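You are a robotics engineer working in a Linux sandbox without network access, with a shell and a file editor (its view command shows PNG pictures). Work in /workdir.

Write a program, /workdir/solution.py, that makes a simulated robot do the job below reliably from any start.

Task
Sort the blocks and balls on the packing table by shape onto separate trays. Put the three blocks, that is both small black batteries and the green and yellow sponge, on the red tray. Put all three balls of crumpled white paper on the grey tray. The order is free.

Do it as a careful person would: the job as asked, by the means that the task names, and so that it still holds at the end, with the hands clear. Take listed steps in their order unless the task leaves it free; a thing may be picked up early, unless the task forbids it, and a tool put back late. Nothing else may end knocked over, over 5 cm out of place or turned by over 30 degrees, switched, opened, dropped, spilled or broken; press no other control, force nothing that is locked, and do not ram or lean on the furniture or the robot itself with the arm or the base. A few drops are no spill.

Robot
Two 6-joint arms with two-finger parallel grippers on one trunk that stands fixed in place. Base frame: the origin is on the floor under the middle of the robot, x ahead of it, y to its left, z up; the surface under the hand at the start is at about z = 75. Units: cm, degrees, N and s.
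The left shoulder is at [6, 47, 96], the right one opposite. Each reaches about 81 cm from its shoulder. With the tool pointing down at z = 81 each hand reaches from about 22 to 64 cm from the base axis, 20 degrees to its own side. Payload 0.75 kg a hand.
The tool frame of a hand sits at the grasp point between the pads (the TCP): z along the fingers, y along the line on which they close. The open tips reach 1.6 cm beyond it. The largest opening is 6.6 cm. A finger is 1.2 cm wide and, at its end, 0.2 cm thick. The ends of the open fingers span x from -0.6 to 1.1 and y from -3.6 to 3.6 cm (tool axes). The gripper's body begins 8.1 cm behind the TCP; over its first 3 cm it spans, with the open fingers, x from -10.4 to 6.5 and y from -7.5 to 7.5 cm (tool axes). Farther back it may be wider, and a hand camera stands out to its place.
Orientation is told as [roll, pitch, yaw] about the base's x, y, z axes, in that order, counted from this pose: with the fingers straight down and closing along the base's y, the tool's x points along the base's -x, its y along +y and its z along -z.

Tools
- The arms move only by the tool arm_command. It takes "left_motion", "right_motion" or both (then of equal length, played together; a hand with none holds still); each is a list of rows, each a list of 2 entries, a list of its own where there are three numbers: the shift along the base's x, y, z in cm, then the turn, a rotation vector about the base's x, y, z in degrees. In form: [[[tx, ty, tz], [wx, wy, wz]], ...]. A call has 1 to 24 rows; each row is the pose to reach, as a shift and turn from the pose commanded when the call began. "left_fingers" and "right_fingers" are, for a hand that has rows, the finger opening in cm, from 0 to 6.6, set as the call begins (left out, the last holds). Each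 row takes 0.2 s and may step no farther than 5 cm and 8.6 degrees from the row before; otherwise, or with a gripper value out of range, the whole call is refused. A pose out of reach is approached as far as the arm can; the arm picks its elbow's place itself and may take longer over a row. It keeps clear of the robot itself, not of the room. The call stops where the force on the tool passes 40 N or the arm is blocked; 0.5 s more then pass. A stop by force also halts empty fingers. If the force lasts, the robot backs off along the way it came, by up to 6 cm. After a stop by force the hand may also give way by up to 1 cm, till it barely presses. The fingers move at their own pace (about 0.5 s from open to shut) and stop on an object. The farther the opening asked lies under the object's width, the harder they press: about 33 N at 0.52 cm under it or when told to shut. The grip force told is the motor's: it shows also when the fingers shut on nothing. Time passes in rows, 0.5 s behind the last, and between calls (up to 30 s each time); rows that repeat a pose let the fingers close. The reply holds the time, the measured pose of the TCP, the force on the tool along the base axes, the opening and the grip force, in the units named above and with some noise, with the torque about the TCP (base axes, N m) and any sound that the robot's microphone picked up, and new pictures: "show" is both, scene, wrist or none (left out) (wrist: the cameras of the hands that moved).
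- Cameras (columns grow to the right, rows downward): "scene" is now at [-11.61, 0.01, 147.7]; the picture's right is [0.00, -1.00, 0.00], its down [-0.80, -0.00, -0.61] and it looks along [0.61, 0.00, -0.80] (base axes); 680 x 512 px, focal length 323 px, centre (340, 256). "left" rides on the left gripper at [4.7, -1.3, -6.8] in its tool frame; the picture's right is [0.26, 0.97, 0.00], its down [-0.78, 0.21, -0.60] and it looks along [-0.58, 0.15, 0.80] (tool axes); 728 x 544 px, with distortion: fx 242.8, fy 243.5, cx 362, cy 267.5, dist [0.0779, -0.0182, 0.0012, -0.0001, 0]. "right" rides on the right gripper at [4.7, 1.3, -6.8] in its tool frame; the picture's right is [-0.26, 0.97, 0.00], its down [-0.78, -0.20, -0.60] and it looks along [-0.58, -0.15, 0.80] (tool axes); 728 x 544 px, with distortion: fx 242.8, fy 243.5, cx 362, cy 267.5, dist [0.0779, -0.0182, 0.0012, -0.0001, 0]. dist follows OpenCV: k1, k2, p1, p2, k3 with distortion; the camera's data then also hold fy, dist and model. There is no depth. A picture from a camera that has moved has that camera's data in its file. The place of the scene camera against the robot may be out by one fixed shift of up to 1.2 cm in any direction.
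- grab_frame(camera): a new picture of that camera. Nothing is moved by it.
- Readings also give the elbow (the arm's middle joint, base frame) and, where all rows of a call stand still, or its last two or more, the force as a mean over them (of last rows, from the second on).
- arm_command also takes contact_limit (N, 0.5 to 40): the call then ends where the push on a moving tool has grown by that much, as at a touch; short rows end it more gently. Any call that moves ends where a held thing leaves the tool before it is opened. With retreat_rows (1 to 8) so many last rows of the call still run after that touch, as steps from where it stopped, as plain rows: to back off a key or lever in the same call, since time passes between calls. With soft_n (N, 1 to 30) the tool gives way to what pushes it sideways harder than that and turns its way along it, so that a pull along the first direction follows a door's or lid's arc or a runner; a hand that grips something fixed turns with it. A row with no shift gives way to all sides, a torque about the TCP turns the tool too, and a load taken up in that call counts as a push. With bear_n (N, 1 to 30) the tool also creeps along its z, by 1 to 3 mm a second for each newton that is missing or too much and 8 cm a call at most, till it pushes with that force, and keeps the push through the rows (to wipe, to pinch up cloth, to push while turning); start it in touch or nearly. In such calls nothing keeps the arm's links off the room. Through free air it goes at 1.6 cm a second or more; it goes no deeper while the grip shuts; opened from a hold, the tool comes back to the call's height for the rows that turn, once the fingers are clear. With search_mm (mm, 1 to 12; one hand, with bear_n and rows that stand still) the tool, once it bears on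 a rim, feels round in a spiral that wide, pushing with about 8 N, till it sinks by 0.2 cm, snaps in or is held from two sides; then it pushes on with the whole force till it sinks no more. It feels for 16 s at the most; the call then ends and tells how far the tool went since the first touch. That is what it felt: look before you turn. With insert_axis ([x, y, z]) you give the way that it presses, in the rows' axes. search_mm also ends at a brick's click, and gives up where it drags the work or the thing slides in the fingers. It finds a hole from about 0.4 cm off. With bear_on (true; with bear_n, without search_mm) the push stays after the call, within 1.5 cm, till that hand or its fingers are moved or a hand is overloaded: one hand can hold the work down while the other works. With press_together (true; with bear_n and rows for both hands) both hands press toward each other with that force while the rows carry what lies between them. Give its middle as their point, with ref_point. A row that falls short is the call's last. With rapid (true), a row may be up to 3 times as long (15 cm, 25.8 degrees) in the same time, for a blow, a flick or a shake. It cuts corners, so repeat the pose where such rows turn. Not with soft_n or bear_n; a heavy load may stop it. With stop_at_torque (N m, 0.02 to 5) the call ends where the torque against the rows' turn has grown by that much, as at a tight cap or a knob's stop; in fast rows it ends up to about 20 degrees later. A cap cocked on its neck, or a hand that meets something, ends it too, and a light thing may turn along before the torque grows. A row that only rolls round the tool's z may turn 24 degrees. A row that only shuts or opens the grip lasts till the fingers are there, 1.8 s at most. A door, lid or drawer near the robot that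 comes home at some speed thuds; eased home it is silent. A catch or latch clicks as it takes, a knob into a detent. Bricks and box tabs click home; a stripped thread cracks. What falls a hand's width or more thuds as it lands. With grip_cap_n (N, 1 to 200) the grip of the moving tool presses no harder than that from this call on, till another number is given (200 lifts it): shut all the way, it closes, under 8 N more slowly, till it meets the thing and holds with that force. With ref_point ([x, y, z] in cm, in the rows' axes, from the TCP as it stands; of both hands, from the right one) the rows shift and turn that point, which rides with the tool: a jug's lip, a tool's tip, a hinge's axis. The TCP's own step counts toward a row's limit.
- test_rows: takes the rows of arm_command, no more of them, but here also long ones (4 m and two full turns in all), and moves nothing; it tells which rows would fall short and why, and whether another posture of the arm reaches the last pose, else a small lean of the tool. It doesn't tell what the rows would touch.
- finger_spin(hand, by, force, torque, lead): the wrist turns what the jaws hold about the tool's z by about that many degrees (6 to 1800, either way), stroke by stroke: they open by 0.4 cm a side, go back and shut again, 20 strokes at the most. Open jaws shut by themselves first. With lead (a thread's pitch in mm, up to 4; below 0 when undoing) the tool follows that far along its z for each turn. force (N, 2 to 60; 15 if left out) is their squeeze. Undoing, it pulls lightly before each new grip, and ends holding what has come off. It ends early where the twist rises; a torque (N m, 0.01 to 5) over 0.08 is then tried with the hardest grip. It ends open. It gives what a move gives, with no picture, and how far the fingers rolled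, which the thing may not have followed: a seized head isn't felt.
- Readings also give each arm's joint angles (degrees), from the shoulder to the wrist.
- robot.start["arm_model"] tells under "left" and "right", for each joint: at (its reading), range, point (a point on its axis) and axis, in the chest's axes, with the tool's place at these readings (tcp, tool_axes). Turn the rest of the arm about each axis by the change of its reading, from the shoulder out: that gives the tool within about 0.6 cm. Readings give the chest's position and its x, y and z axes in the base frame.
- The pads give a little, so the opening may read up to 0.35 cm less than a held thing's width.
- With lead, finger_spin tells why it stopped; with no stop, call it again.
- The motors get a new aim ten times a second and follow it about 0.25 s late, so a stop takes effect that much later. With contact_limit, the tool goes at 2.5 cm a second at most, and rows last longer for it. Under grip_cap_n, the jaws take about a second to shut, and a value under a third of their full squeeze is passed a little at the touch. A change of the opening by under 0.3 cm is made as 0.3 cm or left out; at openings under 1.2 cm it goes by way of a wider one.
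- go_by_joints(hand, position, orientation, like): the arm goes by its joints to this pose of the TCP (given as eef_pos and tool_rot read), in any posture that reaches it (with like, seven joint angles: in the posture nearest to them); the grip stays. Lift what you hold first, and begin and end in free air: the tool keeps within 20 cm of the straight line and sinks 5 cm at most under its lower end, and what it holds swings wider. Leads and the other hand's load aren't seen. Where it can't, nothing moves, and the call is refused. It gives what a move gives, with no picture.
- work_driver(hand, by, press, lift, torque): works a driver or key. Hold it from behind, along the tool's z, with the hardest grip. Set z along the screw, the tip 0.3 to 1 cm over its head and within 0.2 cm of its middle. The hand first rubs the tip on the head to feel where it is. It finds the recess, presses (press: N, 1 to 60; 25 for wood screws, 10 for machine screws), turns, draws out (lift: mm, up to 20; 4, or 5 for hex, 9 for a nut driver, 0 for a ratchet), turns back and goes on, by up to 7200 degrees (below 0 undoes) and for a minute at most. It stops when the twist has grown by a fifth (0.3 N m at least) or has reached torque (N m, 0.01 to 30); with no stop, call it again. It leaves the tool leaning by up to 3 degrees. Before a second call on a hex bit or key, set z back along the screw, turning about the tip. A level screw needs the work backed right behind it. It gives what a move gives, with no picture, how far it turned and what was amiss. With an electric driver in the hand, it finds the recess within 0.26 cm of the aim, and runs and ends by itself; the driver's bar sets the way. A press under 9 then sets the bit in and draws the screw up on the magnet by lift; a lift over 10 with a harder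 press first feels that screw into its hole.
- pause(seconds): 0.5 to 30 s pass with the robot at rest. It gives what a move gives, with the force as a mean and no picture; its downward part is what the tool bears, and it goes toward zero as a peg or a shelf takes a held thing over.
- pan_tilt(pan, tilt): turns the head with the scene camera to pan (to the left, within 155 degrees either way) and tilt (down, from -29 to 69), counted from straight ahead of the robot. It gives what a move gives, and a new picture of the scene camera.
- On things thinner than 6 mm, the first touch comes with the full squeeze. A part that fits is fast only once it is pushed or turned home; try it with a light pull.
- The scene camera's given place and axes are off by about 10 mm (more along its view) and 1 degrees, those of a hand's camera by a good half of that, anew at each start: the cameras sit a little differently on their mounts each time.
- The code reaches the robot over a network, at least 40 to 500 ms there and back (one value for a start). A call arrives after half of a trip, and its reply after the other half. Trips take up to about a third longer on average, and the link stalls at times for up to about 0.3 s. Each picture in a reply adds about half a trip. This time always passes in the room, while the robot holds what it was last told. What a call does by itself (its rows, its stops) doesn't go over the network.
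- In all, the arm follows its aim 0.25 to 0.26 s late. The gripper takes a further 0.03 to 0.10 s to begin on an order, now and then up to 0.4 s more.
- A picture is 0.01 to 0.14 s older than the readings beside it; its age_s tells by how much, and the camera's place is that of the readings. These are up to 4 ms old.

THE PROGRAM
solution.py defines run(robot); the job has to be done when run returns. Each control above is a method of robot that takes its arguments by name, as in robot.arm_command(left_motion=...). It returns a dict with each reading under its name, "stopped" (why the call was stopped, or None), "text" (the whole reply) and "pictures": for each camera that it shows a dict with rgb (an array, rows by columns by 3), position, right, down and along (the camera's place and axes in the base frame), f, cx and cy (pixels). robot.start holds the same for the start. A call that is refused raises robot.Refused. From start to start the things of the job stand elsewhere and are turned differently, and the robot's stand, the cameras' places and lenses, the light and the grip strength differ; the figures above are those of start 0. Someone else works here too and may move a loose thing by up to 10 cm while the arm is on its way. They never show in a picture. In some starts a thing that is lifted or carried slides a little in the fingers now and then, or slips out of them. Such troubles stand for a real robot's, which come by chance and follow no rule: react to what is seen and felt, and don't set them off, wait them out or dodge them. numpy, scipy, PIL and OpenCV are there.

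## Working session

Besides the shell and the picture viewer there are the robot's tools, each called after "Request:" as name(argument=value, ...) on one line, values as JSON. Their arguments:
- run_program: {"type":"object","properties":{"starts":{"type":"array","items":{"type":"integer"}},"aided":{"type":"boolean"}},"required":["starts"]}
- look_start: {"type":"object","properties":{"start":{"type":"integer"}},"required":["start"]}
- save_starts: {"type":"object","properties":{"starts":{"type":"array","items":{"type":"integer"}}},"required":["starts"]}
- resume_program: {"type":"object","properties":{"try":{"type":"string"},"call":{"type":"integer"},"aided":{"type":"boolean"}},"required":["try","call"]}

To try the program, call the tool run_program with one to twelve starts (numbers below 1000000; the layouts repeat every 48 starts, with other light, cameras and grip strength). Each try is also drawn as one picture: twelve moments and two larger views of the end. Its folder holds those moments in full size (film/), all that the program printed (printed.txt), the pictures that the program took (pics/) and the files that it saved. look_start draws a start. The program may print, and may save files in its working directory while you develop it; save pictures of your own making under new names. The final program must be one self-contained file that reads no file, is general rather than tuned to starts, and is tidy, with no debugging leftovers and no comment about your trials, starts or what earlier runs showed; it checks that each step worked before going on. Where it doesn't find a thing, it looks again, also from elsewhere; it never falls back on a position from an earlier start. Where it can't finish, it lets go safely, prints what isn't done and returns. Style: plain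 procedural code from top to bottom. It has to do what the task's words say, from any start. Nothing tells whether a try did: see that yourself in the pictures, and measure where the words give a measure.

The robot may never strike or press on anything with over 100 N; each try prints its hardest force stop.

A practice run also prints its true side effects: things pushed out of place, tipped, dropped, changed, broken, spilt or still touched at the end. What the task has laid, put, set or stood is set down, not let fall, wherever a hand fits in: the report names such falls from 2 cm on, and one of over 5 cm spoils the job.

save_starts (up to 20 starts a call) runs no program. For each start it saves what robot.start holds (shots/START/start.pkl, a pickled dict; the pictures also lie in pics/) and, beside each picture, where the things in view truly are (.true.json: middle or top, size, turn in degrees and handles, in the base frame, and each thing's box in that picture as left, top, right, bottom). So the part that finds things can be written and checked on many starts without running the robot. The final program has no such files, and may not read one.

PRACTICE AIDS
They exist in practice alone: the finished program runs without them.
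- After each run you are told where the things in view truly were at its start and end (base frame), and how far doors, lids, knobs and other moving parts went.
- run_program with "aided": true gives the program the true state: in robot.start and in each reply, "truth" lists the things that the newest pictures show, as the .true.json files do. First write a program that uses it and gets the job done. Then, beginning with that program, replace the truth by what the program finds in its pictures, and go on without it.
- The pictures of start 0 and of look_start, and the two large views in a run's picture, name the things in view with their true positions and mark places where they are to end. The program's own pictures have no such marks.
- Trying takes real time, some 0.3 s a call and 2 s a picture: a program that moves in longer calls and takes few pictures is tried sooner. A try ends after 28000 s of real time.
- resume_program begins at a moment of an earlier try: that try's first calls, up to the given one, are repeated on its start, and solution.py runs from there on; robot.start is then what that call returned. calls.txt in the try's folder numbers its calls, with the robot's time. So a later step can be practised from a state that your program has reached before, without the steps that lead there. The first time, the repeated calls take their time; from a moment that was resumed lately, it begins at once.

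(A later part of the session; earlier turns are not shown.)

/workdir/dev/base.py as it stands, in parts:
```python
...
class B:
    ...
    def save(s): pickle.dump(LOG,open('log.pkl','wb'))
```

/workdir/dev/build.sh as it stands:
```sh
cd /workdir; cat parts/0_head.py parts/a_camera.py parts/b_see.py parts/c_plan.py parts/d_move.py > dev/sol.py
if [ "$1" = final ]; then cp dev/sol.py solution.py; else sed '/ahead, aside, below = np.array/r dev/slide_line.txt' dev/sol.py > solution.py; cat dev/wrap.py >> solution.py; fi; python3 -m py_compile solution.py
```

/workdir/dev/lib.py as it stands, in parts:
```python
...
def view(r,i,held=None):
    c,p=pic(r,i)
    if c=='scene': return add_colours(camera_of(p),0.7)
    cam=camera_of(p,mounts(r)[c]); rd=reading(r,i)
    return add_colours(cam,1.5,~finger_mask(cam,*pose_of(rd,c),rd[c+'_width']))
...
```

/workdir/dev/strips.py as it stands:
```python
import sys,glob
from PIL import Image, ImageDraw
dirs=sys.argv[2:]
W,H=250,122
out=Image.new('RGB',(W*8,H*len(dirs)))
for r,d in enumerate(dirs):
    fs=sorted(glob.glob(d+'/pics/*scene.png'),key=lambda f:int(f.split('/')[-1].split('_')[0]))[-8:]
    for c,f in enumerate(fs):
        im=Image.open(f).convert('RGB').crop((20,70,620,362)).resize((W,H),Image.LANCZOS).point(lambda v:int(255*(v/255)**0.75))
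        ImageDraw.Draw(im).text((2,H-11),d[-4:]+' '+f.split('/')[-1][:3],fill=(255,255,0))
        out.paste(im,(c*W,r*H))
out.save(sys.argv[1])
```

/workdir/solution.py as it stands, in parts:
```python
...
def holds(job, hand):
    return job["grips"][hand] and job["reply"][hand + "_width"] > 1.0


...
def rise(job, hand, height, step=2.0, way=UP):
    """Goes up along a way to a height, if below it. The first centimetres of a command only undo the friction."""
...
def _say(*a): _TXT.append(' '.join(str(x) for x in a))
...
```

```bash
cd /workdir && sh dev/build.sh && cat > dev/h_wedge.py <<'E'

_leave=leave_sponge
def leave_sponge(job,hand,rest):
    if holds(job,hand):
        rise(job,hand,rest+4.6,1.0)
        job["grips"][hand]=False
        _say("---- as if it clung")
    _leave(job,hand,rest)
_plan=plan
def plan(view):
    todo=[t for t in view["todo"] if t["kind"].startswith("sponge")]
    return todo and _plan({**view,"todo":todo,"fixed":view["fixed"]+[t for t in view["todo"] if not t["kind"].startswith("sponge")]})
E
cat dev/h_wedge.py >> solution.py
```

```text
(no output)
```

Request:
run_program(starts=[1110,1112], aided=true)

```text
start 1110: the program ran to its end; ended at 150 s after 113 calls; force stops 0; side effects: none; picture: runs/096_start1110/film.png
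truly, at the start (base frame, cm): printer battery middle [29.8, -8.2, 76.5], turned -108.0 degrees; red tray top [64.6, -13.0, 75.3], turned -93.0 degrees; printer battery middle [28.7, 6.7, 76.5], turned -41.0 degrees; sponge middle [26.9, -39.9, 76.6]; crumpled wrapper middle [22.6, 18.0, 77.0], turned 24.0 degrees; grey tray top [53.0, 11.5, 75.4], turned -90.0 degrees; paper ball middle [42.0, -9.1, 77.2], turned 169.0 degrees; paper ball middle [34.8, 30.3, 77.2], turned 121.0 degrees; mailer box left flap middle [55.7, -25.4, 80.8], turned to 180.1 degrees (shut 0.0, open 180.0); green pass sticker middle [45.0, 25.1, 75.1], turned -90.0 degrees; grey tray middle [53.0, 11.5, 76.5], turned -90.0 degrees; long wrapped lamp middle [55.6, -32.3, 77.4], turned -89.0 degrees; green pass sticker middle [50.0, 25.5, 75.1], turned -80.0 degrees; sticker sheet middle [50.0, 25.5, 75.0], turned -86.0 degrees; red tray middle [64.6, -13.0, 77.5], turned -93.0 degrees; short wrapped lamp middle [54.3, -37.3, 77.4], turned -88.0 degrees
truly, at the end (base frame, cm): printer battery middle [29.8, -8.2, 76.5], turned -108.0 degrees; red tray top [64.6, -13.0, 75.3], turned -93.0 degrees; printer battery middle [28.7, 6.7, 76.5], turned -41.0 degrees; sponge middle [56.1, -12.4, 77.0]; crumpled wrapper middle [22.6, 18.0, 77.0], turned 24.0 degrees; grey tray top [53.0, 11.5, 75.4], turned -90.0 degrees; paper ball middle [42.0, -9.1, 77.2], turned 169.0 degrees; paper ball middle [34.8, 30.3, 77.2], turned 121.0 degrees; mailer box right flap middle [56.7, -52.4, 82.6], turned to 152.0 degrees (shut 0.0, open 180.0); long wrapped lamp middle [56.8, -46.2, 77.4], turned -88.0 degrees; parcel scale middle [54.5, 46.5, 75.9], turned -90.0 degrees; long wrapped lamp middle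 [56.1, -41.5, 77.4], turned -88.0 degrees; short wrapped lamp middle [54.3, -37.3, 77.4], turned -88.0 degrees; mailer box middle [55.9, -39.2, 78.0], turned -88.0 degrees; long wrapped lamp middle [55.6, -32.3, 77.4], turned -89.0 degrees; blue bin middle [59.9, -73.2, 81.5], turned -96.0 degrees
truly, parts that move: mailer box left flap turns from 0 (shut) to 180 (open) degrees: 180.1 at the start, 180.1 to 180.1 on the way, 180.1 at the end; parcel scale tare button slides from 0 (shut) to 2 (open) mm: -0 at the start, -0 to -0 on the way, -0 at the end; mailer box right flap turns from 0 (shut) to 180 (open) degrees: 152 at the start, 152 to 152 on the way, 152 at the end; mailer box lid turns from 0 (shut) to 180 (open) degrees: 180.4 at the start, 180.4 to 180.4 on the way, 180.4 at the end
Not done: 2 of 3 things not set down on the red tray; 3 of 3 things not set down on the grey tray

start 1112: the program ran to its end; ended at 129 s after 92 calls; force stops 0; side effects: none; picture: runs/096_start1112/film.png
truly, at the start (base frame, cm): printer battery middle [29.9, -23.6, 76.5], turned 137.0 degrees; red tray top [55.0, -5.0, 75.3], turned -90.0 degrees; printer battery middle [26.1, 17.6, 76.5], turned -107.0 degrees; sponge middle [34.4, -35.5, 76.6]; crumpled wrapper middle [34.4, 29.1, 77.0], turned -127.0 degrees; grey tray top [53.0, 16.5, 75.4], turned -90.0 degrees; paper ball middle [25.8, 5.9, 77.2], turned 52.0 degrees; paper ball middle [28.7, 41.9, 77.2], turned -146.0 degrees; mailer box left flap middle [55.7, -20.4, 80.8], turned to 180.1 degrees (shut 0.0, open 180.0); green pass sticker middle [45.0, 30.1, 75.1], turned -90.0 degrees; red tray middle [55.0, -5.0, 77.5], turned -90.0 degrees; green pass sticker middle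 [50.0, 30.5, 75.1], turned -80.0 degrees; sticker sheet middle [50.0, 30.5, 75.0], turned -86.0 degrees; grey tray middle [53.0, 16.5, 76.5], turned -90.0 degrees; long wrapped lamp middle [55.6, -27.3, 77.4], turned -89.0 degrees; green pass sticker middle [55.0, 30.8, 75.1], turned -70.0 degrees
truly, at the end (base frame, cm): printer battery middle [29.9, -23.6, 76.5], turned 137.0 degrees; red tray top [55.0, -5.0, 75.3], turned -90.0 degrees; printer battery middle [26.1, 17.6, 76.5], turned -107.0 degrees; sponge middle [46.8, -8.3, 77.0]; crumpled wrapper middle [34.4, 29.1, 77.0], turned -127.0 degrees; grey tray top [53.0, 16.5, 75.4], turned -90.0 degrees; paper ball middle [25.8, 5.9, 77.2], turned 52.0 degrees; paper ball middle [28.7, 41.9, 77.2], turned -146.0 degrees; mailer box right flap middle [56.7, -47.4, 82.6], turned to 152.0 degrees (shut 0.0, open 180.0); parcel scale middle [54.5, 51.5, 75.9], turned -90.0 degrees; long wrapped lamp middle [56.8, -41.2, 77.4], turned -88.0 degrees; green pass sticker middle [45.0, 30.1, 75.1], turned -90.0 degrees; long wrapped lamp middle [56.1, -36.5, 77.4], turned -88.0 degrees; blue bin middle [59.9, -68.2, 81.5], turned -96.0 degrees; short wrapped lamp middle [54.3, -32.3, 77.4], turned -88.0 degrees; green pass sticker middle [50.0, 30.5, 75.1], turned -80.0 degrees
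truly, parts that move: mailer box left flap turns from 0 (shut) to 180 (open) degrees: 180.1 at the start, 180.1 to 180.1 on the way, 180.1 at the end; parcel scale tare button slides from 0 (shut) to 2 (open) mm: -0 at the start, -0 to -0 on the way, -0 at the end; mailer box right flap turns from 0 (shut) to 180 (open) degrees: 152 at the start, 152 to 152 on the way, 152 at the end
Not done: 2 of 3 things not set down on the red tray; 3 of 3 things not set down on the grey tray
```

```bash
cd /workdir && for s in 1110 1112; do echo; echo == $s; awk '/as if it clung/{p=1} p; /^SET_DOWN/{p=0}' runs/096_start$s/trace.txt | sed -E 's/ corners z.*//; s/ F \[[^]]*\]//; s/ \[-?[0-9.]+, -?[0-9.]+, -?[0-9.]+\] w/ w/' | paste -sd' ' | sed 's/  #/\n#/g' | grep -E "fingers|SINK|SET_DOWN" | cut -c1-170; done
```

```text
== 1110
#83 r 7 [0.0, 0.0, 0.0] {'grip_cap_n': 8, 'right_fingers': 0.0} -> [53.85, -13.67, 83.32] w 3.93 5.2   WATCH [56.6, -11.9, 81.6] top 83.4 
#91 r 2 [-0.3, -0.2, -0.7]  -> [53.87, -13.7, 78.75] w 3.93 5.7   WATCH [56.6, -11.8, 77.2] top 79.1 SINK 0.2 
#92 r 3 [0.0, 0.0, 0.0] {'right_fingers': 6.6} -> [53.6, -13.88, 78.2] w 6.6 0.0   WATCH [56.6, -11.9, 77.0] top 78.6 
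#93 r 6 [0.0, 0.0, 0.0] {'right_fingers': 0.0} -> [53.69, -13.9, 78.06] w 4.01 5.3   WATCH [56.8, -11.7, 77.0] top 78.7 
#99 r 3 [0.0, 0.0, 0.0] {'right_fingers': 6.6} -> [53.13, -14.26, 79.69] w 6.54 0.0   WATCH [56.1, -12.4, 77.0] top 78.6 
#102 r 3 [0.0, 0.0, 0.0] {'right_fingers': 5.8} -> [53.22, -14.22, 81.24] w 5.97 0.1   WATCH [56.1, -12.4, 77.0] top 78.6 
#103 r 3 [0.0, 0.0, 0.0] {'right_fingers': 6.6} -> [53.27, -14.2, 81.38] w 6.56 0.1   WATCH [56.1, -12.4, 77.0] top 78.6 
#107 r 7 [0.0, 0.0, 0.0] {'grip_cap_n': 8, 'right_fingers': 0.0} -> [53.53, -14.02, 83.89] w 0.0 0.0   WATCH [56.1, -12.4, 77.0] top 78.6 
#108 r 3 [0.0, 0.0, 0.0] {'right_fingers': 6.6} -> [53.53, -14.07, 83.91] w 6.6 0.1   WATCH [56.1, -12.4, 77.0] top 78.6 
#109 r 3 [0.0, 0.0, 2.1]  -> [53.36, -14.14, 85.1] w 6.6 0.0   WATCH [56.1, -12.4, 77.0] top 78.6 SET_DOWN True

== 1112
#62 r 7 [0.0, 0.0, 0.0] {'grip_cap_n': 8, 'right_fingers': 0.0} -> [45.33, -9.18, 83.2] w 3.98 5.1   WATCH [47.5, -7.6, 81.3] top 83.2 
#70 r 1 [-0.0, -0.1, -0.5]  -> [45.28, -9.16, 78.46] w 3.98 5.7   WATCH [47.5, -7.5, 77.0] top 78.6 SINK -0.01 
#71 r 3 [0.0, 0.0, 0.0] {'right_fingers': 6.6} -> [45.28, -9.18, 78.46] w 6.6 0.0   WATCH [47.4, -7.5, 77.0] top 78.6 
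#72 r 6 [0.0, 0.0, 0.0] {'right_fingers': 0.0} -> [45.3, -9.17, 78.49] w 4.37 4.7   WATCH [47.5, -7.5, 77.0] top 78.7 
#79 r 3 [0.0, 0.0, 0.0] {'right_fingers': 6.6} -> [44.76, -9.76, 79.81] w 6.58 0.0   WATCH [46.8, -8.3, 77.0] top 78.6 
#82 r 3 [0.0, 0.0, 0.0] {'right_fingers': 5.8} -> [44.94, -9.71, 81.61] w 5.68 0.1   WATCH [46.8, -8.3, 77.0] top 78.6 
#83 r 3 [0.0, 0.0, 0.0] {'right_fingers': 6.6} -> [44.96, -9.7, 81.76] w 6.6 0.2   WATCH [46.8, -8.3, 77.0] top 78.6 
#86 r 7 [0.0, 0.0, 0.0] {'grip_cap_n': 8, 'right_fingers': 0.0} -> [45.09, -9.54, 83.42] w 0.0 0.1   WATCH [46.8, -8.3, 77.0] top 78.6 
#87 r 3 [0.0, 0.0, 0.0] {'right_fingers': 6.6} -> [45.1, -9.53, 83.45] w 6.6 0.2   WATCH [46.8, -8.3, 77.0] top 78.6 
#88 r 3 [0.0, 0.0, 2.5]  -> [45.02, -9.63, 85.32] w 6.6 0.0   WATCH [46.8, -8.3, 77.0] top 78.6 SET_DOWN True
```

```bash
cd /workdir && sh dev/build.sh final && mkdir -p old14 && cp -r parts solution.py old14/ && diff old13/solution.py solution.py; awk 'length>120' solution.py | wc -l; grep -cE "_say|truth|pickle|open\(" solution.py
```

```text
1159a1160,1161
>         if way["thing"]["kind"] == "sponge":
>             leave_sponge(job, hand, GRIP_HEIGHT)
1192c1194,1195
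<     flat, take it anew and open a centimetre up, where it slides down to their tips, and once more in case it clings."""
---
>     flat, take it anew and open a centimetre up, where it slides down to their tips, and once more in case it clings.
>     Then they shut just above it: if they find it there, it has come along and is set down again."""
1194c1197
<         for _ in range(10):
---
>         for _ in range(12):
1200,1205c1203,1215
<     set_fingers(job, hand, OPEN)
<     set_fingers(job, hand, 0.0, 6)
<     creep_up(rest + 1.25)
<     set_fingers(job, hand, OPEN)
<     creep_up(rest + 2.7)
<     open_wide(job, hand)
---
>     for _ in range(4):
>         if holds(job, hand):
>             set_fingers(job, hand, OPEN)
>             set_fingers(job, hand, 0.0, 6)
>             creep_up(rest + 1.25)
>             set_fingers(job, hand, OPEN)
>             creep_up(rest + 2.7)
>             open_wide(job, hand)
>         creep_up(rest + 4.5)
>         set_fingers(job, hand, 0.0, 7, grip_cap_n=KINDS["sponge"]["force"])
>         if not holds(job, hand):
>             break
>         sink(job, hand, at_height(position(job, hand)[:2], rest), turn_of(job, hand))
0
0
```

Request:
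run_program(starts=[1130,1131,1132,1133,1134,1135,1136,1137,1138,1139,1140,1156])

```text
start 1130: the program ran to its end; ended at 402 s after 262 calls; force stops 0; side effects: none; picture: runs/097_start1130/film.png
truly, at the start (base frame, cm): printer battery middle [27.0, -14.2, 76.5], turned -15.0 degrees; red tray top [60.0, -5.0, 75.3], turned -90.0 degrees; printer battery middle [24.6, 13.1, 76.5], turned 3.0 degrees; sponge middle [37.0, -33.8, 76.6]; crumpled wrapper middle [24.1, 24.7, 77.0], turned -85.0 degrees; grey tray top [58.0, 16.5, 75.4], turned -90.0 degrees; paper ball middle [25.2, 3.8, 77.2], turned 130.0 degrees; paper ball middle [35.1, 43.6, 77.2], turned 152.0 degrees; green pass sticker middle [50.0, 30.1, 75.1], turned -90.0 degrees; green pass sticker middle [55.0, 30.5, 75.1], turned -80.0 degrees; sticker sheet middle [55.0, 30.5, 75.0], turned -86.0 degrees; parcel scale tare button middle [48.8, 44.0, 76.9], slid to -0.0 (shut 0.0, open 0.2); green pass sticker middle [60.0, 30.8, 75.1], turned -70.0 degrees; grey tray middle [58.0, 16.5, 76.5], turned -90.0 degrees; red tray middle [60.0, -5.0, 77.5], turned -90.0 degrees; mailer box left flap middle [60.7, -20.4, 80.8], turned to 180.1 degrees (shut 0.0, open 180.0)
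truly, at the end (base frame, cm): printer battery middle [47.8, -10.1, 76.9], turned -6.0 degrees; red tray top [60.0, -5.0, 75.3], turned -90.0 degrees; printer battery middle [53.8, 0.4, 76.9], turned -66.0 degrees; sponge middle [57.1, -6.7, 77.0]; crumpled wrapper middle [53.5, 13.7, 77.4], turned -6.0 degrees; grey tray top [58.0, 16.5, 75.4], turned -90.0 degrees; paper ball middle [52.4, 20.7, 77.7], turned 113.0 degrees; paper ball middle [58.2, 20.8, 77.7], turned 94.0 degrees; mailer box right flap middle [61.7, -47.4, 82.6], turned to 152.0 degrees (shut 0.0, open 180.0); parcel scale middle [59.5, 51.5, 75.9], turned -90.0 degrees; green pass sticker middle [50.0, 30.1, 75.1], turned -90.0 degrees; long wrapped lamp middle [61.8, -41.2, 77.4], turned -88.0 degrees; long wrapped lamp middle [61.1, -36.5, 77.4], turned -88.0 degrees; green pass sticker middle [55.0, 30.5, 75.1], turned -80.0 degrees; short wrapped lamp middle [59.3, -32.3, 77.4], turned -88.0 degrees; sticker sheet middle [55.0, 30.5, 75.0], turned -86.0 degrees
truly, parts that move: parcel scale tare button slides from 0 (shut) to 2 (open) mm: -0 at the start, -0 to -0 on the way, -0 at the end; mailer box left flap turns from 0 (shut) to 180 (open) degrees: 180.1 at the start, 180.1 to 180.1 on the way, 180.1 at the end; mailer box right flap turns from 0 (shut) to 180 (open) degrees: 152 at the start, 152 to 152 on the way, 152 at the end; mailer box lid turns from 0 (shut) to 180 (open) degrees: 180.4 at the start, 180.4 to 180.4 on the way, 180.4 at the end
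Done: the blocks are on the red tray, the balls on the grey tray.

start 1131: the program ran to its end; ended at 370 s after 250 calls; force stops 0; side effects: none; picture: runs/097_start1131/film.png
truly, at the start (base frame, cm): printer battery middle [28.5, -21.8, 76.5], turned -13.0 degrees; red tray top [65.0, -10.0, 75.3], turned -90.0 degrees; printer battery middle [46.5, 7.2, 76.5], turned 162.0 degrees; sponge middle [40.4, -32.0, 76.6]; crumpled wrapper middle [33.3, 13.1, 77.0], turned -87.0 degrees; grey tray top [63.0, 11.5, 75.4], turned -90.0 degrees; paper ball middle [39.1, -1.2, 77.2], turned 172.0 degrees; paper ball middle [31.5, 31.8, 77.2], turned 43.0 degrees; green pass sticker middle [55.0, 25.1, 75.1], turned -90.0 degrees; green pass sticker middle [60.0, 25.5, 75.1], turned -80.0 degrees; sticker sheet middle [60.0, 25.5, 75.0], turned -86.0 degrees; grey tray middle [63.0, 11.5, 76.5], turned -90.0 degrees; green pass sticker middle [65.0, 25.8, 75.1], turned -70.0 degrees; mailer box left flap middle [65.7, -25.4, 80.8], turned to 180.1 degrees (shut 0.0, open 180.0); red tray middle [65.0, -10.0, 77.5], turned -90.0 degrees
truly, at the end (base frame, cm): printer battery middle [55.4, -15.2, 76.9], turned -103.0 degrees; red tray top [65.0, -10.0, 75.3], turned -90.0 degrees; printer battery middle [65.0, -10.8, 76.9], turned 118.0 degrees; sponge middle [58.1, -6.3, 77.0]; crumpled wrapper middle [57.8, 9.7, 77.4], turned -26.0 degrees; grey tray top [63.1, 12.0, 75.4], turned -91.0 degrees; paper ball middle [66.7, 15.5, 77.7], turned -179.0 degrees; paper ball middle [57.9, 16.1, 77.3], turned 5.0 degrees; mailer box right flap middle [66.7, -52.4, 82.6], turned to 152.0 degrees (shut 0.0, open 180.0); parcel scale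 middle [64.5, 46.5, 75.9], turned -90.0 degrees; long wrapped lamp middle [66.8, -46.2, 77.4], turned -88.0 degrees; short wrapped lamp middle [64.3, -37.3, 77.4], turned -88.0 degrees; long wrapped lamp middle [66.1, -41.5, 77.4], turned -88.0 degrees; mailer box middle [65.9, -39.2, 78.0], turned -88.0 degrees
truly, parts that move: mailer box left flap turns from 0 (shut) to 180 (open) degrees: 180.1 at the start, 180.1 to 180.1 on the way, 180.1 at the end; mailer box right flap turns from 0 (shut) to 180 (open) degrees: 152 at the start, 152 to 152 on the way, 152 at the end; parcel scale tare button slides from 0 (shut) to 2 (open) mm: -0 at the start, -0 to -0 on the way, -0 at the end; mailer box lid turns from 0 (shut) to 180 (open) degrees: 180.4 at the start, 180.4 to 180.4 on the way, 180.4 at the end
Done: the blocks are on the red tray, the balls on the grey tray.

start 1132: the program ran to its end; ended at 391 s after 226 calls; force stops 0; side effects: none; picture: runs/097_start1132/film.png
truly, at the start (base frame, cm): printer battery middle [37.4, -24.4, 76.5], turned -93.0 degrees; red tray top [60.0, -15.0, 75.3], turned -90.0 degrees; printer battery middle [33.9, 0.2, 76.5], turned -13.0 degrees; sponge middle [26.1, -33.6, 76.6]; crumpled wrapper middle [23.5, 18.0, 77.0], turned 108.0 degrees; grey tray top [58.0, 6.5, 75.4], turned -90.0 degrees; paper ball middle [27.4, -8.6, 77.2], turned 113.0 degrees; paper ball middle [30.4, 31.8, 77.2], turned -99.0 degrees; green pass sticker middle [50.0, 20.1, 75.1], turned -90.0 degrees; grey tray middle [58.0, 6.5, 76.5], turned -90.0 degrees; green pass sticker middle [55.0, 20.5, 75.1], turned -80.0 degrees; sticker sheet middle [55.0, 20.5, 75.0], turned -86.0 degrees; mailer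 box left flap middle [60.7, -30.4, 80.8], turned to 180.1 degrees (shut 0.0, open 180.0); red tray middle [60.0, -15.0, 77.5], turned -90.0 degrees; green pass sticker middle [60.0, 20.8, 75.1], turned -70.0 degrees; long wrapped lamp middle [60.6, -37.3, 77.4], turned -89.0 degrees
truly, at the end (base frame, cm): printer battery middle [49.1, -9.6, 76.9], turned -94.0 degrees; red tray top [59.7, -15.1, 75.3], turned -90.0 degrees; printer battery middle [47.9, -18.3, 76.9], turned -2.0 degrees; sponge middle [56.0, -19.2, 77.0]; crumpled wrapper middle [51.1, 10.4, 77.4], turned 115.0 degrees; grey tray top [57.5, 6.8, 75.4], turned -90.0 degrees; paper ball middle [50.2, 2.3, 77.7], turned 167.0 degrees; paper ball middle [60.2, 8.8, 77.7], turned -131.0 degrees; mailer box right flap middle [61.7, -57.4, 82.6], turned to 152.0 degrees (shut 0.0, open 180.0); short wrapped lamp middle [59.3, -42.3, 77.4], turned -88.0 degrees; long wrapped lamp middle [61.1, -46.5, 77.4], turned -88.0 degrees; long wrapped lamp middle [61.8, -51.2, 77.4], turned -88.0 degrees; parcel scale middle [59.5, 41.5, 75.9], turned -90.0 degrees; mailer box middle [60.9, -44.2, 78.0], turned -88.0 degrees; long wrapped lamp middle [60.6, -37.3, 77.4], turned -89.0 degrees; mailer box left flap middle [60.7, -30.4, 80.8], turned to 180.1 degrees (shut 0.0, open 180.0)
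truly, parts that move: mailer box left flap turns from 0 (shut) to 180 (open) degrees: 180.1 at the start, 180.1 to 180.1 on the way, 180.1 at the end; mailer box right flap turns from 0 (shut) to 180 (open) degrees: 152 at the start, 152 to 152 on the way, 152 at the end; parcel scale tare button slides from 0 (shut) to 2 (open) mm: -0 at the start, -0 to -0 on the way, -0 at the end; mailer box lid turns from 0 (shut) to 180 (open) degrees: 180.4 at the start, 180.4 to 180.4 on the way, 180.4 at the end
Done: the blocks are on the red tray, the balls on the grey tray.

start 1133: the program ran to its end; ended at 428 s after 342 calls; force stops 0; side effects: none; picture: runs/097_start1133/film.png
truly, at the start (base frame, cm): printer battery middle [24.7, -19.7, 76.5], turned -155.0 degrees; red tray top [60.0, -10.0, 75.3], turned -90.0 degrees; printer battery middle [29.7, 4.3, 76.5], turned -103.0 degrees; sponge middle [33.6, -34.4, 76.6]; crumpled wrapper middle [35.2, 26.0, 77.0], turned 167.0 degrees; grey tray top [58.0, 11.5, 75.4], turned -90.0 degrees; paper ball middle [32.5, -4.9, 77.2], turned -5.0 degrees; paper ball middle [23.8, 23.8, 77.2], turned 101.0 degrees; green pass sticker middle [50.0, 25.1, 75.1], turned -90.0 degrees; green pass sticker middle [55.0, 25.5, 75.1], turned -80.0 degrees; sticker sheet middle [55.0, 25.5, 75.0], turned -86.0 degrees; grey tray middle [58.0, 11.5, 76.5], turned -90.0 degrees; green pass sticker middle [60.0, 25.8, 75.1], turned -70.0 degrees; mailer box left flap middle [60.7, -25.4, 80.8], turned to 180.1 degrees (shut 0.0, open 180.0); red tray middle [60.0, -10.0, 77.5], turned -90.0 degrees; marker pen middle [71.0, 27.0, 75.9], turned -70.0 degrees
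truly, at the end (base frame, cm): printer battery middle [49.1, -14.9, 76.9], turned 90.0 degrees; red tray top [60.0, -10.0, 75.3], turned -90.0 degrees; printer battery middle [50.9, -5.8, 76.9], turned -65.0 degrees; sponge middle [59.1, -11.4, 77.0]; crumpled wrapper middle [53.6, 7.8, 77.4], turned 165.0 degrees; grey tray top [58.0, 11.5, 75.4], turned -90.0 degrees; paper ball middle [61.1, 15.3, 77.7], turned 12.0 degrees; paper ball middle [52.0, 15.9, 77.7], turned 55.0 degrees; mailer box right flap middle [61.7, -52.4, 82.6], turned to 152.0 degrees (shut 0.0, open 180.0); parcel scale middle [59.5, 46.5, 75.9], turned -90.0 degrees; long wrapped lamp middle [61.8, -46.2, 77.4], turned -88.0 degrees; long wrapped lamp middle [61.1, -41.5, 77.4], turned -88.0 degrees; short wrapped lamp middle [59.3, -37.3, 77.4], turned -88.0 degrees; mailer box middle [60.9, -39.2, 78.0], turned -88.0 degrees; green pass sticker middle [50.0, 25.1, 75.1], turned -90.0 degrees; long wrapped lamp middle [60.6, -32.3, 77.4], turned -89.0 degrees
truly, parts that move: mailer box left flap turns from 0 (shut) to 180 (open) degrees: 180.1 at the start, 180.1 to 180.1 on the way, 180.1 at the end; mailer box right flap turns from 0 (shut) to 180 (open) degrees: 152 at the start, 152 to 152 on the way, 152 at the end; parcel scale tare button slides from 0 (shut) to 2 (open) mm: -0 at the start, -0 to -0 on the way, -0 at the end; mailer box lid turns from 0 (shut) to 180 (open) degrees: 180.4 at the start, 180.4 to 180.4 on the way, 180.4 at the end
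Done: the blocks are on the red tray, the balls on the grey tray.

start 1134: the program ran to its end; ended at 497 s after 313 calls; force stops 0; side effects: none; picture: runs/097_start1134/film.png
truly, at the start (base frame, cm): printer battery middle [32.4, -3.5, 76.5], turned -136.0 degrees; red tray top [65.0, 0.0, 75.3], turned -90.0 degrees; printer battery middle [45.4, 18.5, 76.5], turned 44.0 degrees; sponge middle [44.1, -28.3, 76.6]; crumpled wrapper middle [28.8, 27.7, 77.0], turned -176.0 degrees; grey tray top [63.0, 21.5, 75.4], turned -90.0 degrees; paper ball middle [32.1, 15.4, 77.2], turned 41.0 degrees; paper ball middle [29.5, 37.2, 77.2], turned 15.0 degrees; green pass sticker middle [55.0, 35.1, 75.1], turned -90.0 degrees; parcel scale tare button middle [53.8, 49.0, 76.9], slid to -0.0 (shut 0.0, open 0.2); green pass sticker middle [60.0, 35.5, 75.1], turned -80.0 degrees; sticker sheet middle [60.0, 35.5, 75.0], turned -86.0 degrees; green pass sticker middle [65.0, 35.8, 75.1], turned -70.0 degrees; grey tray middle [63.0, 21.5, 76.5], turned -90.0 degrees; parcel scale middle [64.5, 56.5, 75.9], turned -90.0 degrees; marker pen middle [76.0, 37.0, 75.9], turned -70.0 degrees
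truly, at the end (base frame, cm): printer battery middle [60.6, 3.8, 76.9], turned -114.0 degrees; red tray top [64.5, 0.4, 75.3], turned -90.0 degrees; printer battery middle [52.8, 6.1, 76.9], turned 4.0 degrees; sponge middle [55.4, -4.4, 77.0]; crumpled wrapper middle [58.0, 19.0, 77.4], turned -180.0 degrees; grey tray top [63.0, 21.6, 75.4], turned -90.0 degrees; paper ball middle [56.7, 26.7, 77.7], turned 13.0 degrees; paper ball middle [67.7, 23.6, 77.3], turned 1.0 degrees; green pass sticker middle [55.0, 35.1, 75.1], turned -90.0 degrees; mailer box right flap middle [66.7, -42.4, 82.6], turned to 152.0 degrees (shut 0.0, open 180.0); parcel scale middle [64.5, 56.5, 75.9], turned -90.0 degrees; green pass sticker middle [60.0, 35.5, 75.1], turned -80.0 degrees; sticker sheet middle [60.0, 35.5, 75.0], turned -86.0 degrees
truly, parts that move: parcel scale tare button slides from 0 (shut) to 2 (open) mm: -0 at the start, -0 to -0 on the way, -0 at the end; mailer box right flap turns from 0 (shut) to 180 (open) degrees: 152 at the start, 152 to 152 on the way, 152 at the end; mailer box left flap turns from 0 (shut) to 180 (open) degrees: 180.1 at the start, 180.1 to 180.1 on the way, 180.1 at the end
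Done: the blocks are on the red tray, the balls on the grey tray.

start 1135: the program ran to its end; ended at 378 s after 280 calls; force stops 0; side effects: none; picture: runs/097_start1135/film.png
truly, at the start (base frame, cm): printer battery middle [26.9, -21.3, 76.5], turned 15.0 degrees; red tray top [60.0, -5.0, 75.3], turned -90.0 degrees; printer battery middle [23.6, 4.5, 76.5], turned 6.0 degrees; sponge middle [36.6, -28.3, 76.6]; crumpled wrapper middle [27.7, 15.1, 77.0], turned 136.0 degrees; grey tray top [58.0, 16.5, 75.4], turned -90.0 degrees; paper ball middle [31.7, 0.2, 77.2], turned 135.0 degrees; paper ball middle [36.9, 30.9, 77.2], turned -50.0 degrees; green pass sticker middle [50.0, 30.1, 75.1], turned -90.0 degrees; green pass sticker middle [55.0, 30.5, 75.1], turned -80.0 degrees; sticker sheet middle [55.0, 30.5, 75.0], turned -86.0 degrees; grey tray middle [58.0, 16.5, 76.5], turned -90.0 degrees; green pass sticker middle [60.0, 30.8, 75.1], turned -70.0 degrees; mailer box left flap middle [60.7, -20.4, 80.8], turned to 180.1 degrees (shut 0.0, open 180.0); red tray middle [60.0, -5.0, 77.5], turned -90.0 degrees; long wrapped lamp middle [60.6, -27.3, 77.4], turned -89.0 degrees
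truly, at the end (base frame, cm): printer battery middle [52.0, -2.5, 76.9], turned -65.0 degrees; red tray top [60.0, -5.0, 75.3], turned -90.0 degrees; printer battery middle [50.4, -10.1, 76.9], turned -95.0 degrees; sponge middle [61.0, -7.4, 77.0]; crumpled wrapper middle [53.5, 13.3, 77.4], turned -175.0 degrees; grey tray top [58.0, 16.5, 75.4], turned -90.0 degrees; paper ball middle [52.3, 21.0, 77.7], turned 155.0 degrees; paper ball middle [60.1, 21.2, 77.7], turned -89.0 degrees; mailer box right flap middle [61.7, -47.4, 82.6], turned to 152.0 degrees (shut 0.0, open 180.0); parcel scale middle [59.5, 51.5, 75.9], turned -90.0 degrees; green pass sticker middle [50.0, 30.1, 75.1], turned -90.0 degrees; long wrapped lamp middle [61.8, -41.2, 77.4], turned -88.0 degrees; long wrapped lamp middle [61.1, -36.5, 77.4], turned -88.0 degrees; green pass sticker middle [55.0, 30.5, 75.1], turned -80.0 degrees; sticker sheet middle [55.0, 30.5, 75.0], turned -86.0 degrees; short wrapped lamp middle [59.3, -32.3, 77.4], turned -88.0 degrees
truly, parts that move: mailer box left flap turns from 0 (shut) to 180 (open) degrees: 180.1 at the start, 180.1 to 180.1 on the way, 180.1 at the end; mailer box right flap turns from 0 (shut) to 180 (open) degrees: 152 at the start, 152 to 152 on the way, 152 at the end; parcel scale tare button slides from 0 (shut) to 2 (open) mm: -0 at the start, -0 to -0 on the way, -0 at the end; mailer box lid turns from 0 (shut) to 180 (open) degrees: 180.4 at the start, 180.4 to 180.4 on the way, 180.4 at the end
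Done: the blocks are on the red tray, the balls on the grey tray.

start 1136: the program ran to its end; ended at 397 s after 267 calls; force stops 0; side effects: none; picture: runs/097_start1136/film.png
truly, at the start (base frame, cm): printer battery middle [25.2, -26.3, 76.5], turned 3.0 degrees; red tray top [55.0, -10.0, 75.3], turned -90.0 degrees; printer battery middle [28.5, 4.2, 76.5], turned 77.0 degrees; sponge middle [34.0, -35.7, 76.6]; crumpled wrapper middle [28.9, 23.3, 77.0], turned 11.0 degrees; grey tray top [53.0, 11.5, 75.4], turned -90.0 degrees; paper ball middle [28.9, -5.5, 77.2], turned -14.0 degrees; paper ball middle [26.9, 32.9, 77.2], turned 40.0 degrees; red tray middle [55.0, -10.0, 77.5], turned -90.0 degrees; mailer box left flap middle [55.7, -25.4, 80.8], turned to 180.1 degrees (shut 0.0, open 180.0); long wrapped lamp middle [55.6, -32.3, 77.4], turned -89.0 degrees; grey tray middle [53.0, 11.5, 76.5], turned -90.0 degrees; short wrapped lamp middle [54.3, -37.3, 77.4], turned -88.0 degrees; green pass sticker middle [45.0, 25.1, 75.1], turned -90.0 degrees; mailer box middle [55.9, -39.2, 78.0], turned -88.0 degrees; green pass sticker middle [50.0, 25.5, 75.1], turned -80.0 degrees
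truly, at the end (base frame, cm): printer battery middle [44.4, -13.9, 76.9], turned -3.0 degrees; red tray top [55.0, -10.0, 75.3], turned -90.0 degrees; printer battery middle [44.5, -5.8, 76.9], turned 105.0 degrees; sponge middle [55.1, -12.1, 77.0]; crumpled wrapper middle [48.1, 8.4, 77.4], turned 0.0 degrees; grey tray top [53.0, 11.5, 75.4], turned -90.0 degrees; paper ball middle [54.5, 15.7, 77.7], turned -3.0 degrees; paper ball middle [46.3, 16.5, 77.7], turned 2.0 degrees; mailer box right flap middle [56.7, -52.4, 82.6], turned to 152.0 degrees (shut 0.0, open 180.0); parcel scale tare button middle [43.8, 39.0, 76.9], slid to -0.0 (shut 0.0, open 0.2); parcel scale middle [54.5, 46.5, 75.9], turned -90.0 degrees; long wrapped lamp middle [56.8, -46.2, 77.4], turned -88.0 degrees; long wrapped lamp middle [56.1, -41.5, 77.4], turned -88.0 degrees; short wrapped lamp middle [54.3, -37.3, 77.4], turned -88.0 degrees; mailer box middle [55.9, -39.2, 78.0], turned -88.0 degrees; long wrapped lamp middle [55.6, -32.3, 77.4], turned -89.0 degrees
truly, parts that move: mailer box left flap turns from 0 (shut) to 180 (open) degrees: 180.1 at the start, 180.1 to 180.1 on the way, 180.1 at the end; mailer box right flap turns from 0 (shut) to 180 (open) degrees: 152 at the start, 152 to 152 on the way, 152 at the end; parcel scale tare button slides from 0 (shut) to 2 (open) mm: -0 at the start, -0 to -0 on the way, -0 at the end
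Done: the blocks are on the red tray, the balls on the grey tray.

start 1137: the program ran to its end; ended at 477 s after 293 calls; force stops 0; side effects: none; picture: runs/097_start1137/film.png
truly, at the start (base frame, cm): printer battery middle [24.8, -17.2, 76.5], turned -83.0 degrees; red tray top [55.0, -10.0, 75.3], turned -90.0 degrees; printer battery middle [21.8, 6.3, 76.5], turned -155.0 degrees; sponge middle [26.9, -39.4, 76.6]; crumpled wrapper middle [33.0, 13.6, 77.0], turned 134.0 degrees; grey tray top [53.0, 11.5, 75.4], turned -90.0 degrees; paper ball middle [33.8, -6.5, 77.2], turned -77.0 degrees; paper ball middle [27.3, 34.0, 77.2], turned 170.0 degrees; red tray middle [55.0, -10.0, 77.5], turned -90.0 degrees; mailer box left flap middle [55.7, -25.4, 80.8], turned to 180.1 degrees (shut 0.0, open 180.0); green pass sticker middle [45.0, 25.1, 75.1], turned -90.0 degrees; grey tray middle [53.0, 11.5, 76.5], turned -90.0 degrees; green pass sticker middle [50.0, 25.5, 75.1], turned -80.0 degrees; sticker sheet middle [50.0, 25.5, 75.0], turned -86.0 degrees; long wrapped lamp middle [55.6, -32.3, 77.4], turned -89.0 degrees; green pass sticker middle [55.0, 25.8, 75.1], turned -70.0 degrees
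truly, at the end (base frame, cm): printer battery middle [45.7, -4.1, 76.9], turned -59.0 degrees; red tray top [55.0, -10.0, 75.3], turned -90.0 degrees; printer battery middle [55.3, -13.1, 76.9], turned -31.0 degrees; sponge middle [46.0, -12.4, 77.0]; crumpled wrapper middle [48.0, 9.1, 77.4], turned 164.0 degrees; grey tray top [53.0, 11.5, 75.4], turned -90.0 degrees; paper ball middle [57.8, 16.1, 77.7], turned -79.0 degrees; paper ball middle [49.8, 17.0, 77.7], turned 110.0 degrees; mailer box right flap middle [56.7, -52.4, 82.6], turned to 152.0 degrees (shut 0.0, open 180.0); parcel scale middle [54.5, 46.5, 75.9], turned -90.0 degrees; long wrapped lamp middle [56.8, -46.2, 77.4], turned -88.0 degrees; long wrapped lamp middle [56.1, -41.5, 77.4], turned -88.0 degrees; short wrapped lamp middle [54.3, -37.3, 77.4], turned -88.0 degrees; mailer box middle [55.9, -39.2, 78.0], turned -88.0 degrees; long wrapped lamp middle [55.6, -32.3, 77.4], turned -89.0 degrees; green pass sticker middle [45.0, 25.1, 75.1], turned -90.0 degrees
truly, parts that move: mailer box left flap turns from 0 (shut) to 180 (open) degrees: 180.1 at the start, 180.1 to 180.1 on the way, 180.1 at the end; parcel scale tare button slides from 0 (shut) to 2 (open) mm: -0 at the start, -0 to -0 on the way, -0 at the end; mailer box right flap turns from 0 (shut) to 180 (open) degrees: 152 at the start, 152 to 152 on the way, 152 at the end; mailer box lid turns from 0 (shut) to 180 (open) degrees: 180.4 at the start, 180.4 to 180.4 on the way, 180.4 at the end
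Done: the blocks are on the red tray, the balls on the grey tray.

start 1138: the program ran to its end; ended at 490 s after 272 calls; force stops 0; side effects: none; picture: runs/097_start1138/film.png
truly, at the start (base frame, cm): printer battery middle [26.9, -14.4, 76.5], turned -10.0 degrees; red tray top [60.9, -18.7, 75.3], turned 80.0 degrees; printer battery middle [25.3, -1.2, 76.5], turned -106.0 degrees; sponge middle [44.3, -42.9, 76.6]; crumpled wrapper middle [29.1, 12.7, 77.0], turned 22.0 degrees; grey tray top [58.0, 6.5, 75.4], turned -90.0 degrees; paper ball middle [35.3, -4.4, 77.2], turned 33.0 degrees; paper ball middle [26.0, 22.8, 77.2], turned -105.0 degrees; green pass sticker middle [50.0, 20.1, 75.1], turned -90.0 degrees; green pass sticker middle [55.0, 20.5, 75.1], turned -80.0 degrees; sticker sheet middle [55.0, 20.5, 75.0], turned -86.0 degrees; grey tray middle [58.0, 6.5, 76.5], turned -90.0 degrees; green pass sticker middle [60.0, 20.8, 75.1], turned -70.0 degrees; mailer box left flap middle [60.7, -30.4, 80.8], turned to 180.1 degrees (shut 0.0, open 180.0); red tray middle [60.9, -18.7, 77.5], turned 80.0 degrees; marker pen middle [71.0, 22.0, 75.9], turned -70.0 degrees
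truly, at the end (base frame, cm): printer battery middle [51.1, -22.5, 76.9], turned -103.0 degrees; red tray top [60.9, -18.7, 75.3], turned 80.0 degrees; printer battery middle [51.8, -14.8, 76.9], turned -44.0 degrees; sponge middle [61.8, -18.8, 77.0]; crumpled wrapper middle [54.7, 3.9, 77.4], turned -29.0 degrees; grey tray top [58.0, 6.5, 75.4], turned -90.0 degrees; paper ball middle [60.5, 10.2, 77.7], turned 42.0 degrees; paper ball middle [53.9, 11.2, 77.7], turned -136.0 degrees; mailer box right flap middle [61.7, -57.4, 82.6], turned to 152.0 degrees (shut 0.0, open 180.0); short wrapped lamp middle [59.3, -42.3, 77.4], turned -88.0 degrees; long wrapped lamp middle [61.1, -46.5, 77.4], turned -88.0 degrees; long wrapped lamp middle [61.8, -51.2, 77.4], turned -88.0 degrees; mailer box middle [60.9, -44.2, 78.0], turned -88.0 degrees; parcel scale middle [59.5, 41.5, 75.9], turned -90.0 degrees; long wrapped lamp middle [60.6, -37.3, 77.4], turned -89.0 degrees; mailer box left flap middle [60.7, -30.4, 80.8], turned to 180.1 degrees (shut 0.0, open 180.0)
truly, parts that move: mailer box left flap turns from 0 (shut) to 180 (open) degrees: 180.1 at the start, 180.1 to 180.1 on the way, 180.1 at the end; mailer box right flap turns from 0 (shut) to 180 (open) degrees: 152 at the start, 152 to 152 on the way, 152 at the end; parcel scale tare button slides from 0 (shut) to 2 (open) mm: -0 at the start, -0 to -0 on the way, -0 at the end; mailer box lid turns from 0 (shut) to 180 (open) degrees: 180.4 at the start, 180.4 to 180.4 on the way, 180.4 at the end
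Done: the blocks are on the red tray, the balls on the grey tray.

start 1139: the program ran to its end; ended at 490 s after 293 calls; force stops 0; side effects: none; picture: runs/097_start1139/film.png
truly, at the start (base frame, cm): printer battery middle [38.8, -22.7, 76.5], turned -179.0 degrees; red tray top [60.0, -10.0, 75.3], turned -90.0 degrees; printer battery middle [41.1, 9.1, 76.5], turned -96.0 degrees; sponge middle [26.2, -26.4, 76.6]; crumpled wrapper middle [23.1, 15.9, 77.0], turned -68.0 degrees; grey tray top [58.0, 11.5, 75.4], turned -90.0 degrees; paper ball middle [31.8, -2.4, 77.2], turned -47.0 degrees; paper ball middle [38.3, 30.5, 77.2], turned 104.0 degrees; green pass sticker middle [50.0, 25.1, 75.1], turned -90.0 degrees; grey tray middle [58.0, 11.5, 76.5], turned -90.0 degrees
truly, at the end (base frame, cm): printer battery middle [63.0, -14.6, 76.9], turned 100.0 degrees; red tray top [59.9, -10.2, 75.3], turned -90.0 degrees; printer battery middle [50.1, -6.8, 76.9], turned 115.0 degrees; sponge middle [52.1, -15.9, 77.0]; crumpled wrapper middle [55.0, 16.2, 77.4], turned -15.0 degrees; grey tray top [58.0, 11.5, 75.4], turned -90.0 degrees; paper ball middle [60.5, 8.3, 77.7], turned -35.0 degrees; paper ball middle [54.7, 7.9, 77.3], turned 92.0 degrees; mailer box right flap middle [61.7, -52.4, 82.6], turned to 152.0 degrees (shut 0.0, open 180.0); parcel scale middle [59.5, 46.5, 75.9], turned -90.0 degrees; long wrapped lamp middle [61.8, -46.1, 77.4], turned -88.0 degrees; long wrapped lamp middle [61.1, -41.5, 77.4], turned -88.0 degrees; short wrapped lamp middle [59.3, -37.3, 77.4], turned -88.0 degrees; mailer box middle [61.0, -39.2, 78.0], turned -88.0 degrees; green pass sticker middle [50.0, 25.2,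 75.1], turned -90.0 degrees; long wrapped lamp middle [60.6, -32.3, 77.4], turned -89.0 degrees
truly, parts that move: parcel scale tare button slides from 0 (shut) to 2 (open) mm: -0 at the start, -0 to -0 on the way, -0 at the end; mailer box right flap turns from 0 (shut) to 180 (open) degrees: 152 at the start, 152 to 152 on the way, 152 at the end; mailer box left flap turns from 0 (shut) to 180 (open) degrees: 180.1 at the start, 180.1 to 180.1 on the way, 180.1 at the end; mailer box lid turns from 0 (shut) to 180 (open) degrees: 180.4 at the start, 180.4 to 180.4 on the way, 180.4 at the end
Done: the blocks are on the red tray, the balls on the grey tray.

start 1140: the program ran to its end; ended at 425 s after 251 calls; force stops 0; side effects: none; picture: runs/097_start1140/film.png
truly, at the start (base frame, cm): printer battery middle [34.4, -32.1, 76.5], turned 168.0 degrees; red tray top [60.0, -15.0, 75.3], turned -90.0 degrees; printer battery middle [23.5, 6.1, 76.5], turned 101.0 degrees; sponge middle [44.4, -43.9, 76.6]; crumpled wrapper middle [36.2, 8.0, 77.0], turned -23.0 degrees; grey tray top [58.0, 6.5, 75.4], turned -90.0 degrees; paper ball middle [31.1, -2.1, 77.2], turned 37.0 degrees; paper ball middle [36.5, 33.1, 77.2], turned -6.0 degrees; green pass sticker middle [50.0, 20.1, 75.1], turned -90.0 degrees; green pass sticker middle [55.0, 20.5, 75.1], turned -80.0 degrees; sticker sheet middle [55.0, 20.5, 75.0], turned -86.0 degrees; grey tray middle [58.0, 6.5, 76.5], turned -90.0 degrees; parcel scale tare button middle [48.8, 34.0, 76.9], slid to -0.0 (shut 0.0, open 0.2); mailer box left flap middle [60.7, -30.4, 80.8], turned to 180.1 degrees (shut 0.0, open 180.0); red tray middle [60.0, -15.0, 77.5], turned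 -90.0 degrees; green pass sticker middle [60.0, 20.8, 75.1], turned -70.0 degrees
truly, at the end (base frame, cm): printer battery middle [50.0, -12.4, 76.9], turned 95.0 degrees; red tray top [60.0, -15.0, 75.3], turned -90.0 degrees; printer battery middle [49.6, -19.1, 76.9], turned -78.0 degrees; sponge middle [60.6, -17.1, 77.0]; crumpled wrapper middle [53.5, 3.3, 77.4], turned -15.0 degrees; grey tray top [58.0, 6.5, 75.4], turned -90.0 degrees; paper ball middle [52.6, 11.4, 77.7], turned 23.0 degrees; paper ball middle [60.8, 10.2, 77.7], turned -37.0 degrees; mailer box right flap middle [61.7, -57.4, 82.6], turned to 152.0 degrees (shut 0.0, open 180.0); parcel scale tare button middle [48.8, 34.0, 76.9], slid to -0.0 (shut 0.0, open 0.2); short wrapped lamp middle [59.3, -42.3, 77.4], turned -88.0 degrees; long wrapped lamp middle [61.1, -46.5, 77.4], turned -88.0 degrees; long wrapped lamp middle [61.8, -51.2, 77.4], turned -88.0 degrees; mailer box middle [60.9, -44.2, 78.0], turned -88.0 degrees; parcel scale middle [59.5, 41.5, 75.9], turned -90.0 degrees; long wrapped lamp middle [60.6, -37.3, 77.4], turned -89.0 degrees
truly, parts that move: parcel scale tare button slides from 0 (shut) to 2 (open) mm: -0 at the start, -0 to -0 on the way, -0 at the end; mailer box left flap turns from 0 (shut) to 180 (open) degrees: 180.1 at the start, 180.1 to 180.1 on the way, 180.1 at the end; mailer box right flap turns from 0 (shut) to 180 (open) degrees: 152 at the start, 152 to 152 on the way, 152 at the end; mailer box lid turns from 0 (shut) to 180 (open) degrees: 180.4 at the start, 180.4 to 180.4 on the way, 180.4 at the end
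Done: the blocks are on the red tray, the balls on the grey tray.

start 1156: the program ran to its end; ended at 453 s after 355 calls; force stops 0; side effects: none; picture: runs/097_start1156/film.png
truly, at the start (base frame, cm): printer battery middle [33.8, -16.2, 76.5], turned 10.0 degrees; red tray top [65.0, 0.0, 75.3], turned -90.0 degrees; printer battery middle [40.9, 8.3, 76.5], turned -11.0 degrees; sponge middle [39.7, -31.2, 76.6]; crumpled wrapper middle [46.5, 24.8, 77.0], turned -94.0 degrees; grey tray top [63.0, 21.5, 75.4], turned -90.0 degrees; paper ball middle [28.8, 3.3, 77.2], turned -174.0 degrees; paper ball middle [43.5, 46.2, 77.2], turned -78.0 degrees; green pass sticker middle [55.0, 35.1, 75.1], turned -90.0 degrees; grey tray middle [63.0, 21.5, 76.5], turned -90.0 degrees; green pass sticker middle [60.0, 35.5, 75.1], turned -80.0 degrees; sticker sheet middle [60.0, 35.5, 75.0], turned -86.0 degrees; green pass sticker middle [65.0, 35.8, 75.1], turned -70.0 degrees; red tray middle [65.0, 0.0, 77.5], turned -90.0 degrees
truly, at the end (base frame, cm): printer battery middle [52.1, -3.4, 76.9], turned -6.0 degrees; red tray top [64.1, -0.4, 75.3], turned -91.0 degrees; printer battery middle [53.2, 5.0, 76.9], turned 87.0 degrees; sponge middle [61.6, -0.7, 77.0]; crumpled wrapper middle [57.7, 18.4, 77.4], turned 166.0 degrees; grey tray top [63.0, 21.5, 75.4], turned -90.0 degrees; paper ball middle [56.5, 26.1, 77.7], turned -172.0 degrees; paper ball middle [65.3, 25.2, 77.7], turned -124.0 degrees; green pass sticker middle [55.0, 35.1, 75.1], turned -90.0 degrees; mailer box right flap middle [66.7, -42.4, 82.6], turned to 152.0 degrees (shut 0.0, open 180.0); parcel scale middle [64.5, 56.5, 75.9], turned -90.0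 degrees; green pass sticker middle [60.0, 35.5, 75.1], turned -80.0 degrees; sticker sheet middle [60.0, 35.5, 75.0], turned -86.0 degrees
truly, parts that move: mailer box right flap turns from 0 (shut) to 180 (open) degrees: 152 at the start, 152 to 152 on the way, 152 at the end; mailer box left flap turns from 0 (shut) to 180 (open) degrees: 180.1 at the start, 180.1 to 180.1 on the way, 180.1 at the end; parcel scale tare button slides from 0 (shut) to 2 (open) mm: -0 at the start, -0 to -0 on the way, -0 at the end; mailer box lid turns from 0 (shut) to 180 (open) degrees: 180.4 at the start, 180.4 to 180.4 on the way, 180.4 at the end
Done: the blocks are on the red tray, the balls on the grey tray.
```

```bash
cd /workdir && cat > dev/ends.py <<'E'
import sys,glob
from PIL import Image, ImageDraw
dirs=sorted(glob.glob(f'runs/{sys.argv[1]}_*'))
out=Image.new('RGB',(360*4,200*3))
for i,d in enumerate(dirs):
    im=Image.open(sorted(glob.glob(d+'/film/*.png'))[-1]).convert('RGB'); w,h=im.size
    im=im.crop((int(w*.27),int(h*.25),int(w*.68),int(h*.58))).resize((360,200),Image.LANCZOS)
    ImageDraw.Draw(im).text((4,186),d[-4:],fill=(255,255,0))
    out.paste(im,((i%4)*360,(i//4)*200))
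out.save('/tmp/ends.png')
E
python3 dev/ends.py 097; for d in runs/097_*; do printf "%s:%s/%s " ${d##*start} $(ls $d/pics | grep -c scene.png) $(ls $d/pics | grep -c png); done; python3 dev/strips.py /tmp/a.png $(for d in runs/097_*; do [ $(ls $d/pics | grep -c scene.png) -gt 10 ] && echo $d; done)
```

```text
1130:11/41 1131:10/38 1132:11/31 1133:10/58 1134:11/53 1135:10/46 1136:10/41 1137:12/52 1138:12/49 1139:11/42 1140:10/38 1156:10/69 
```

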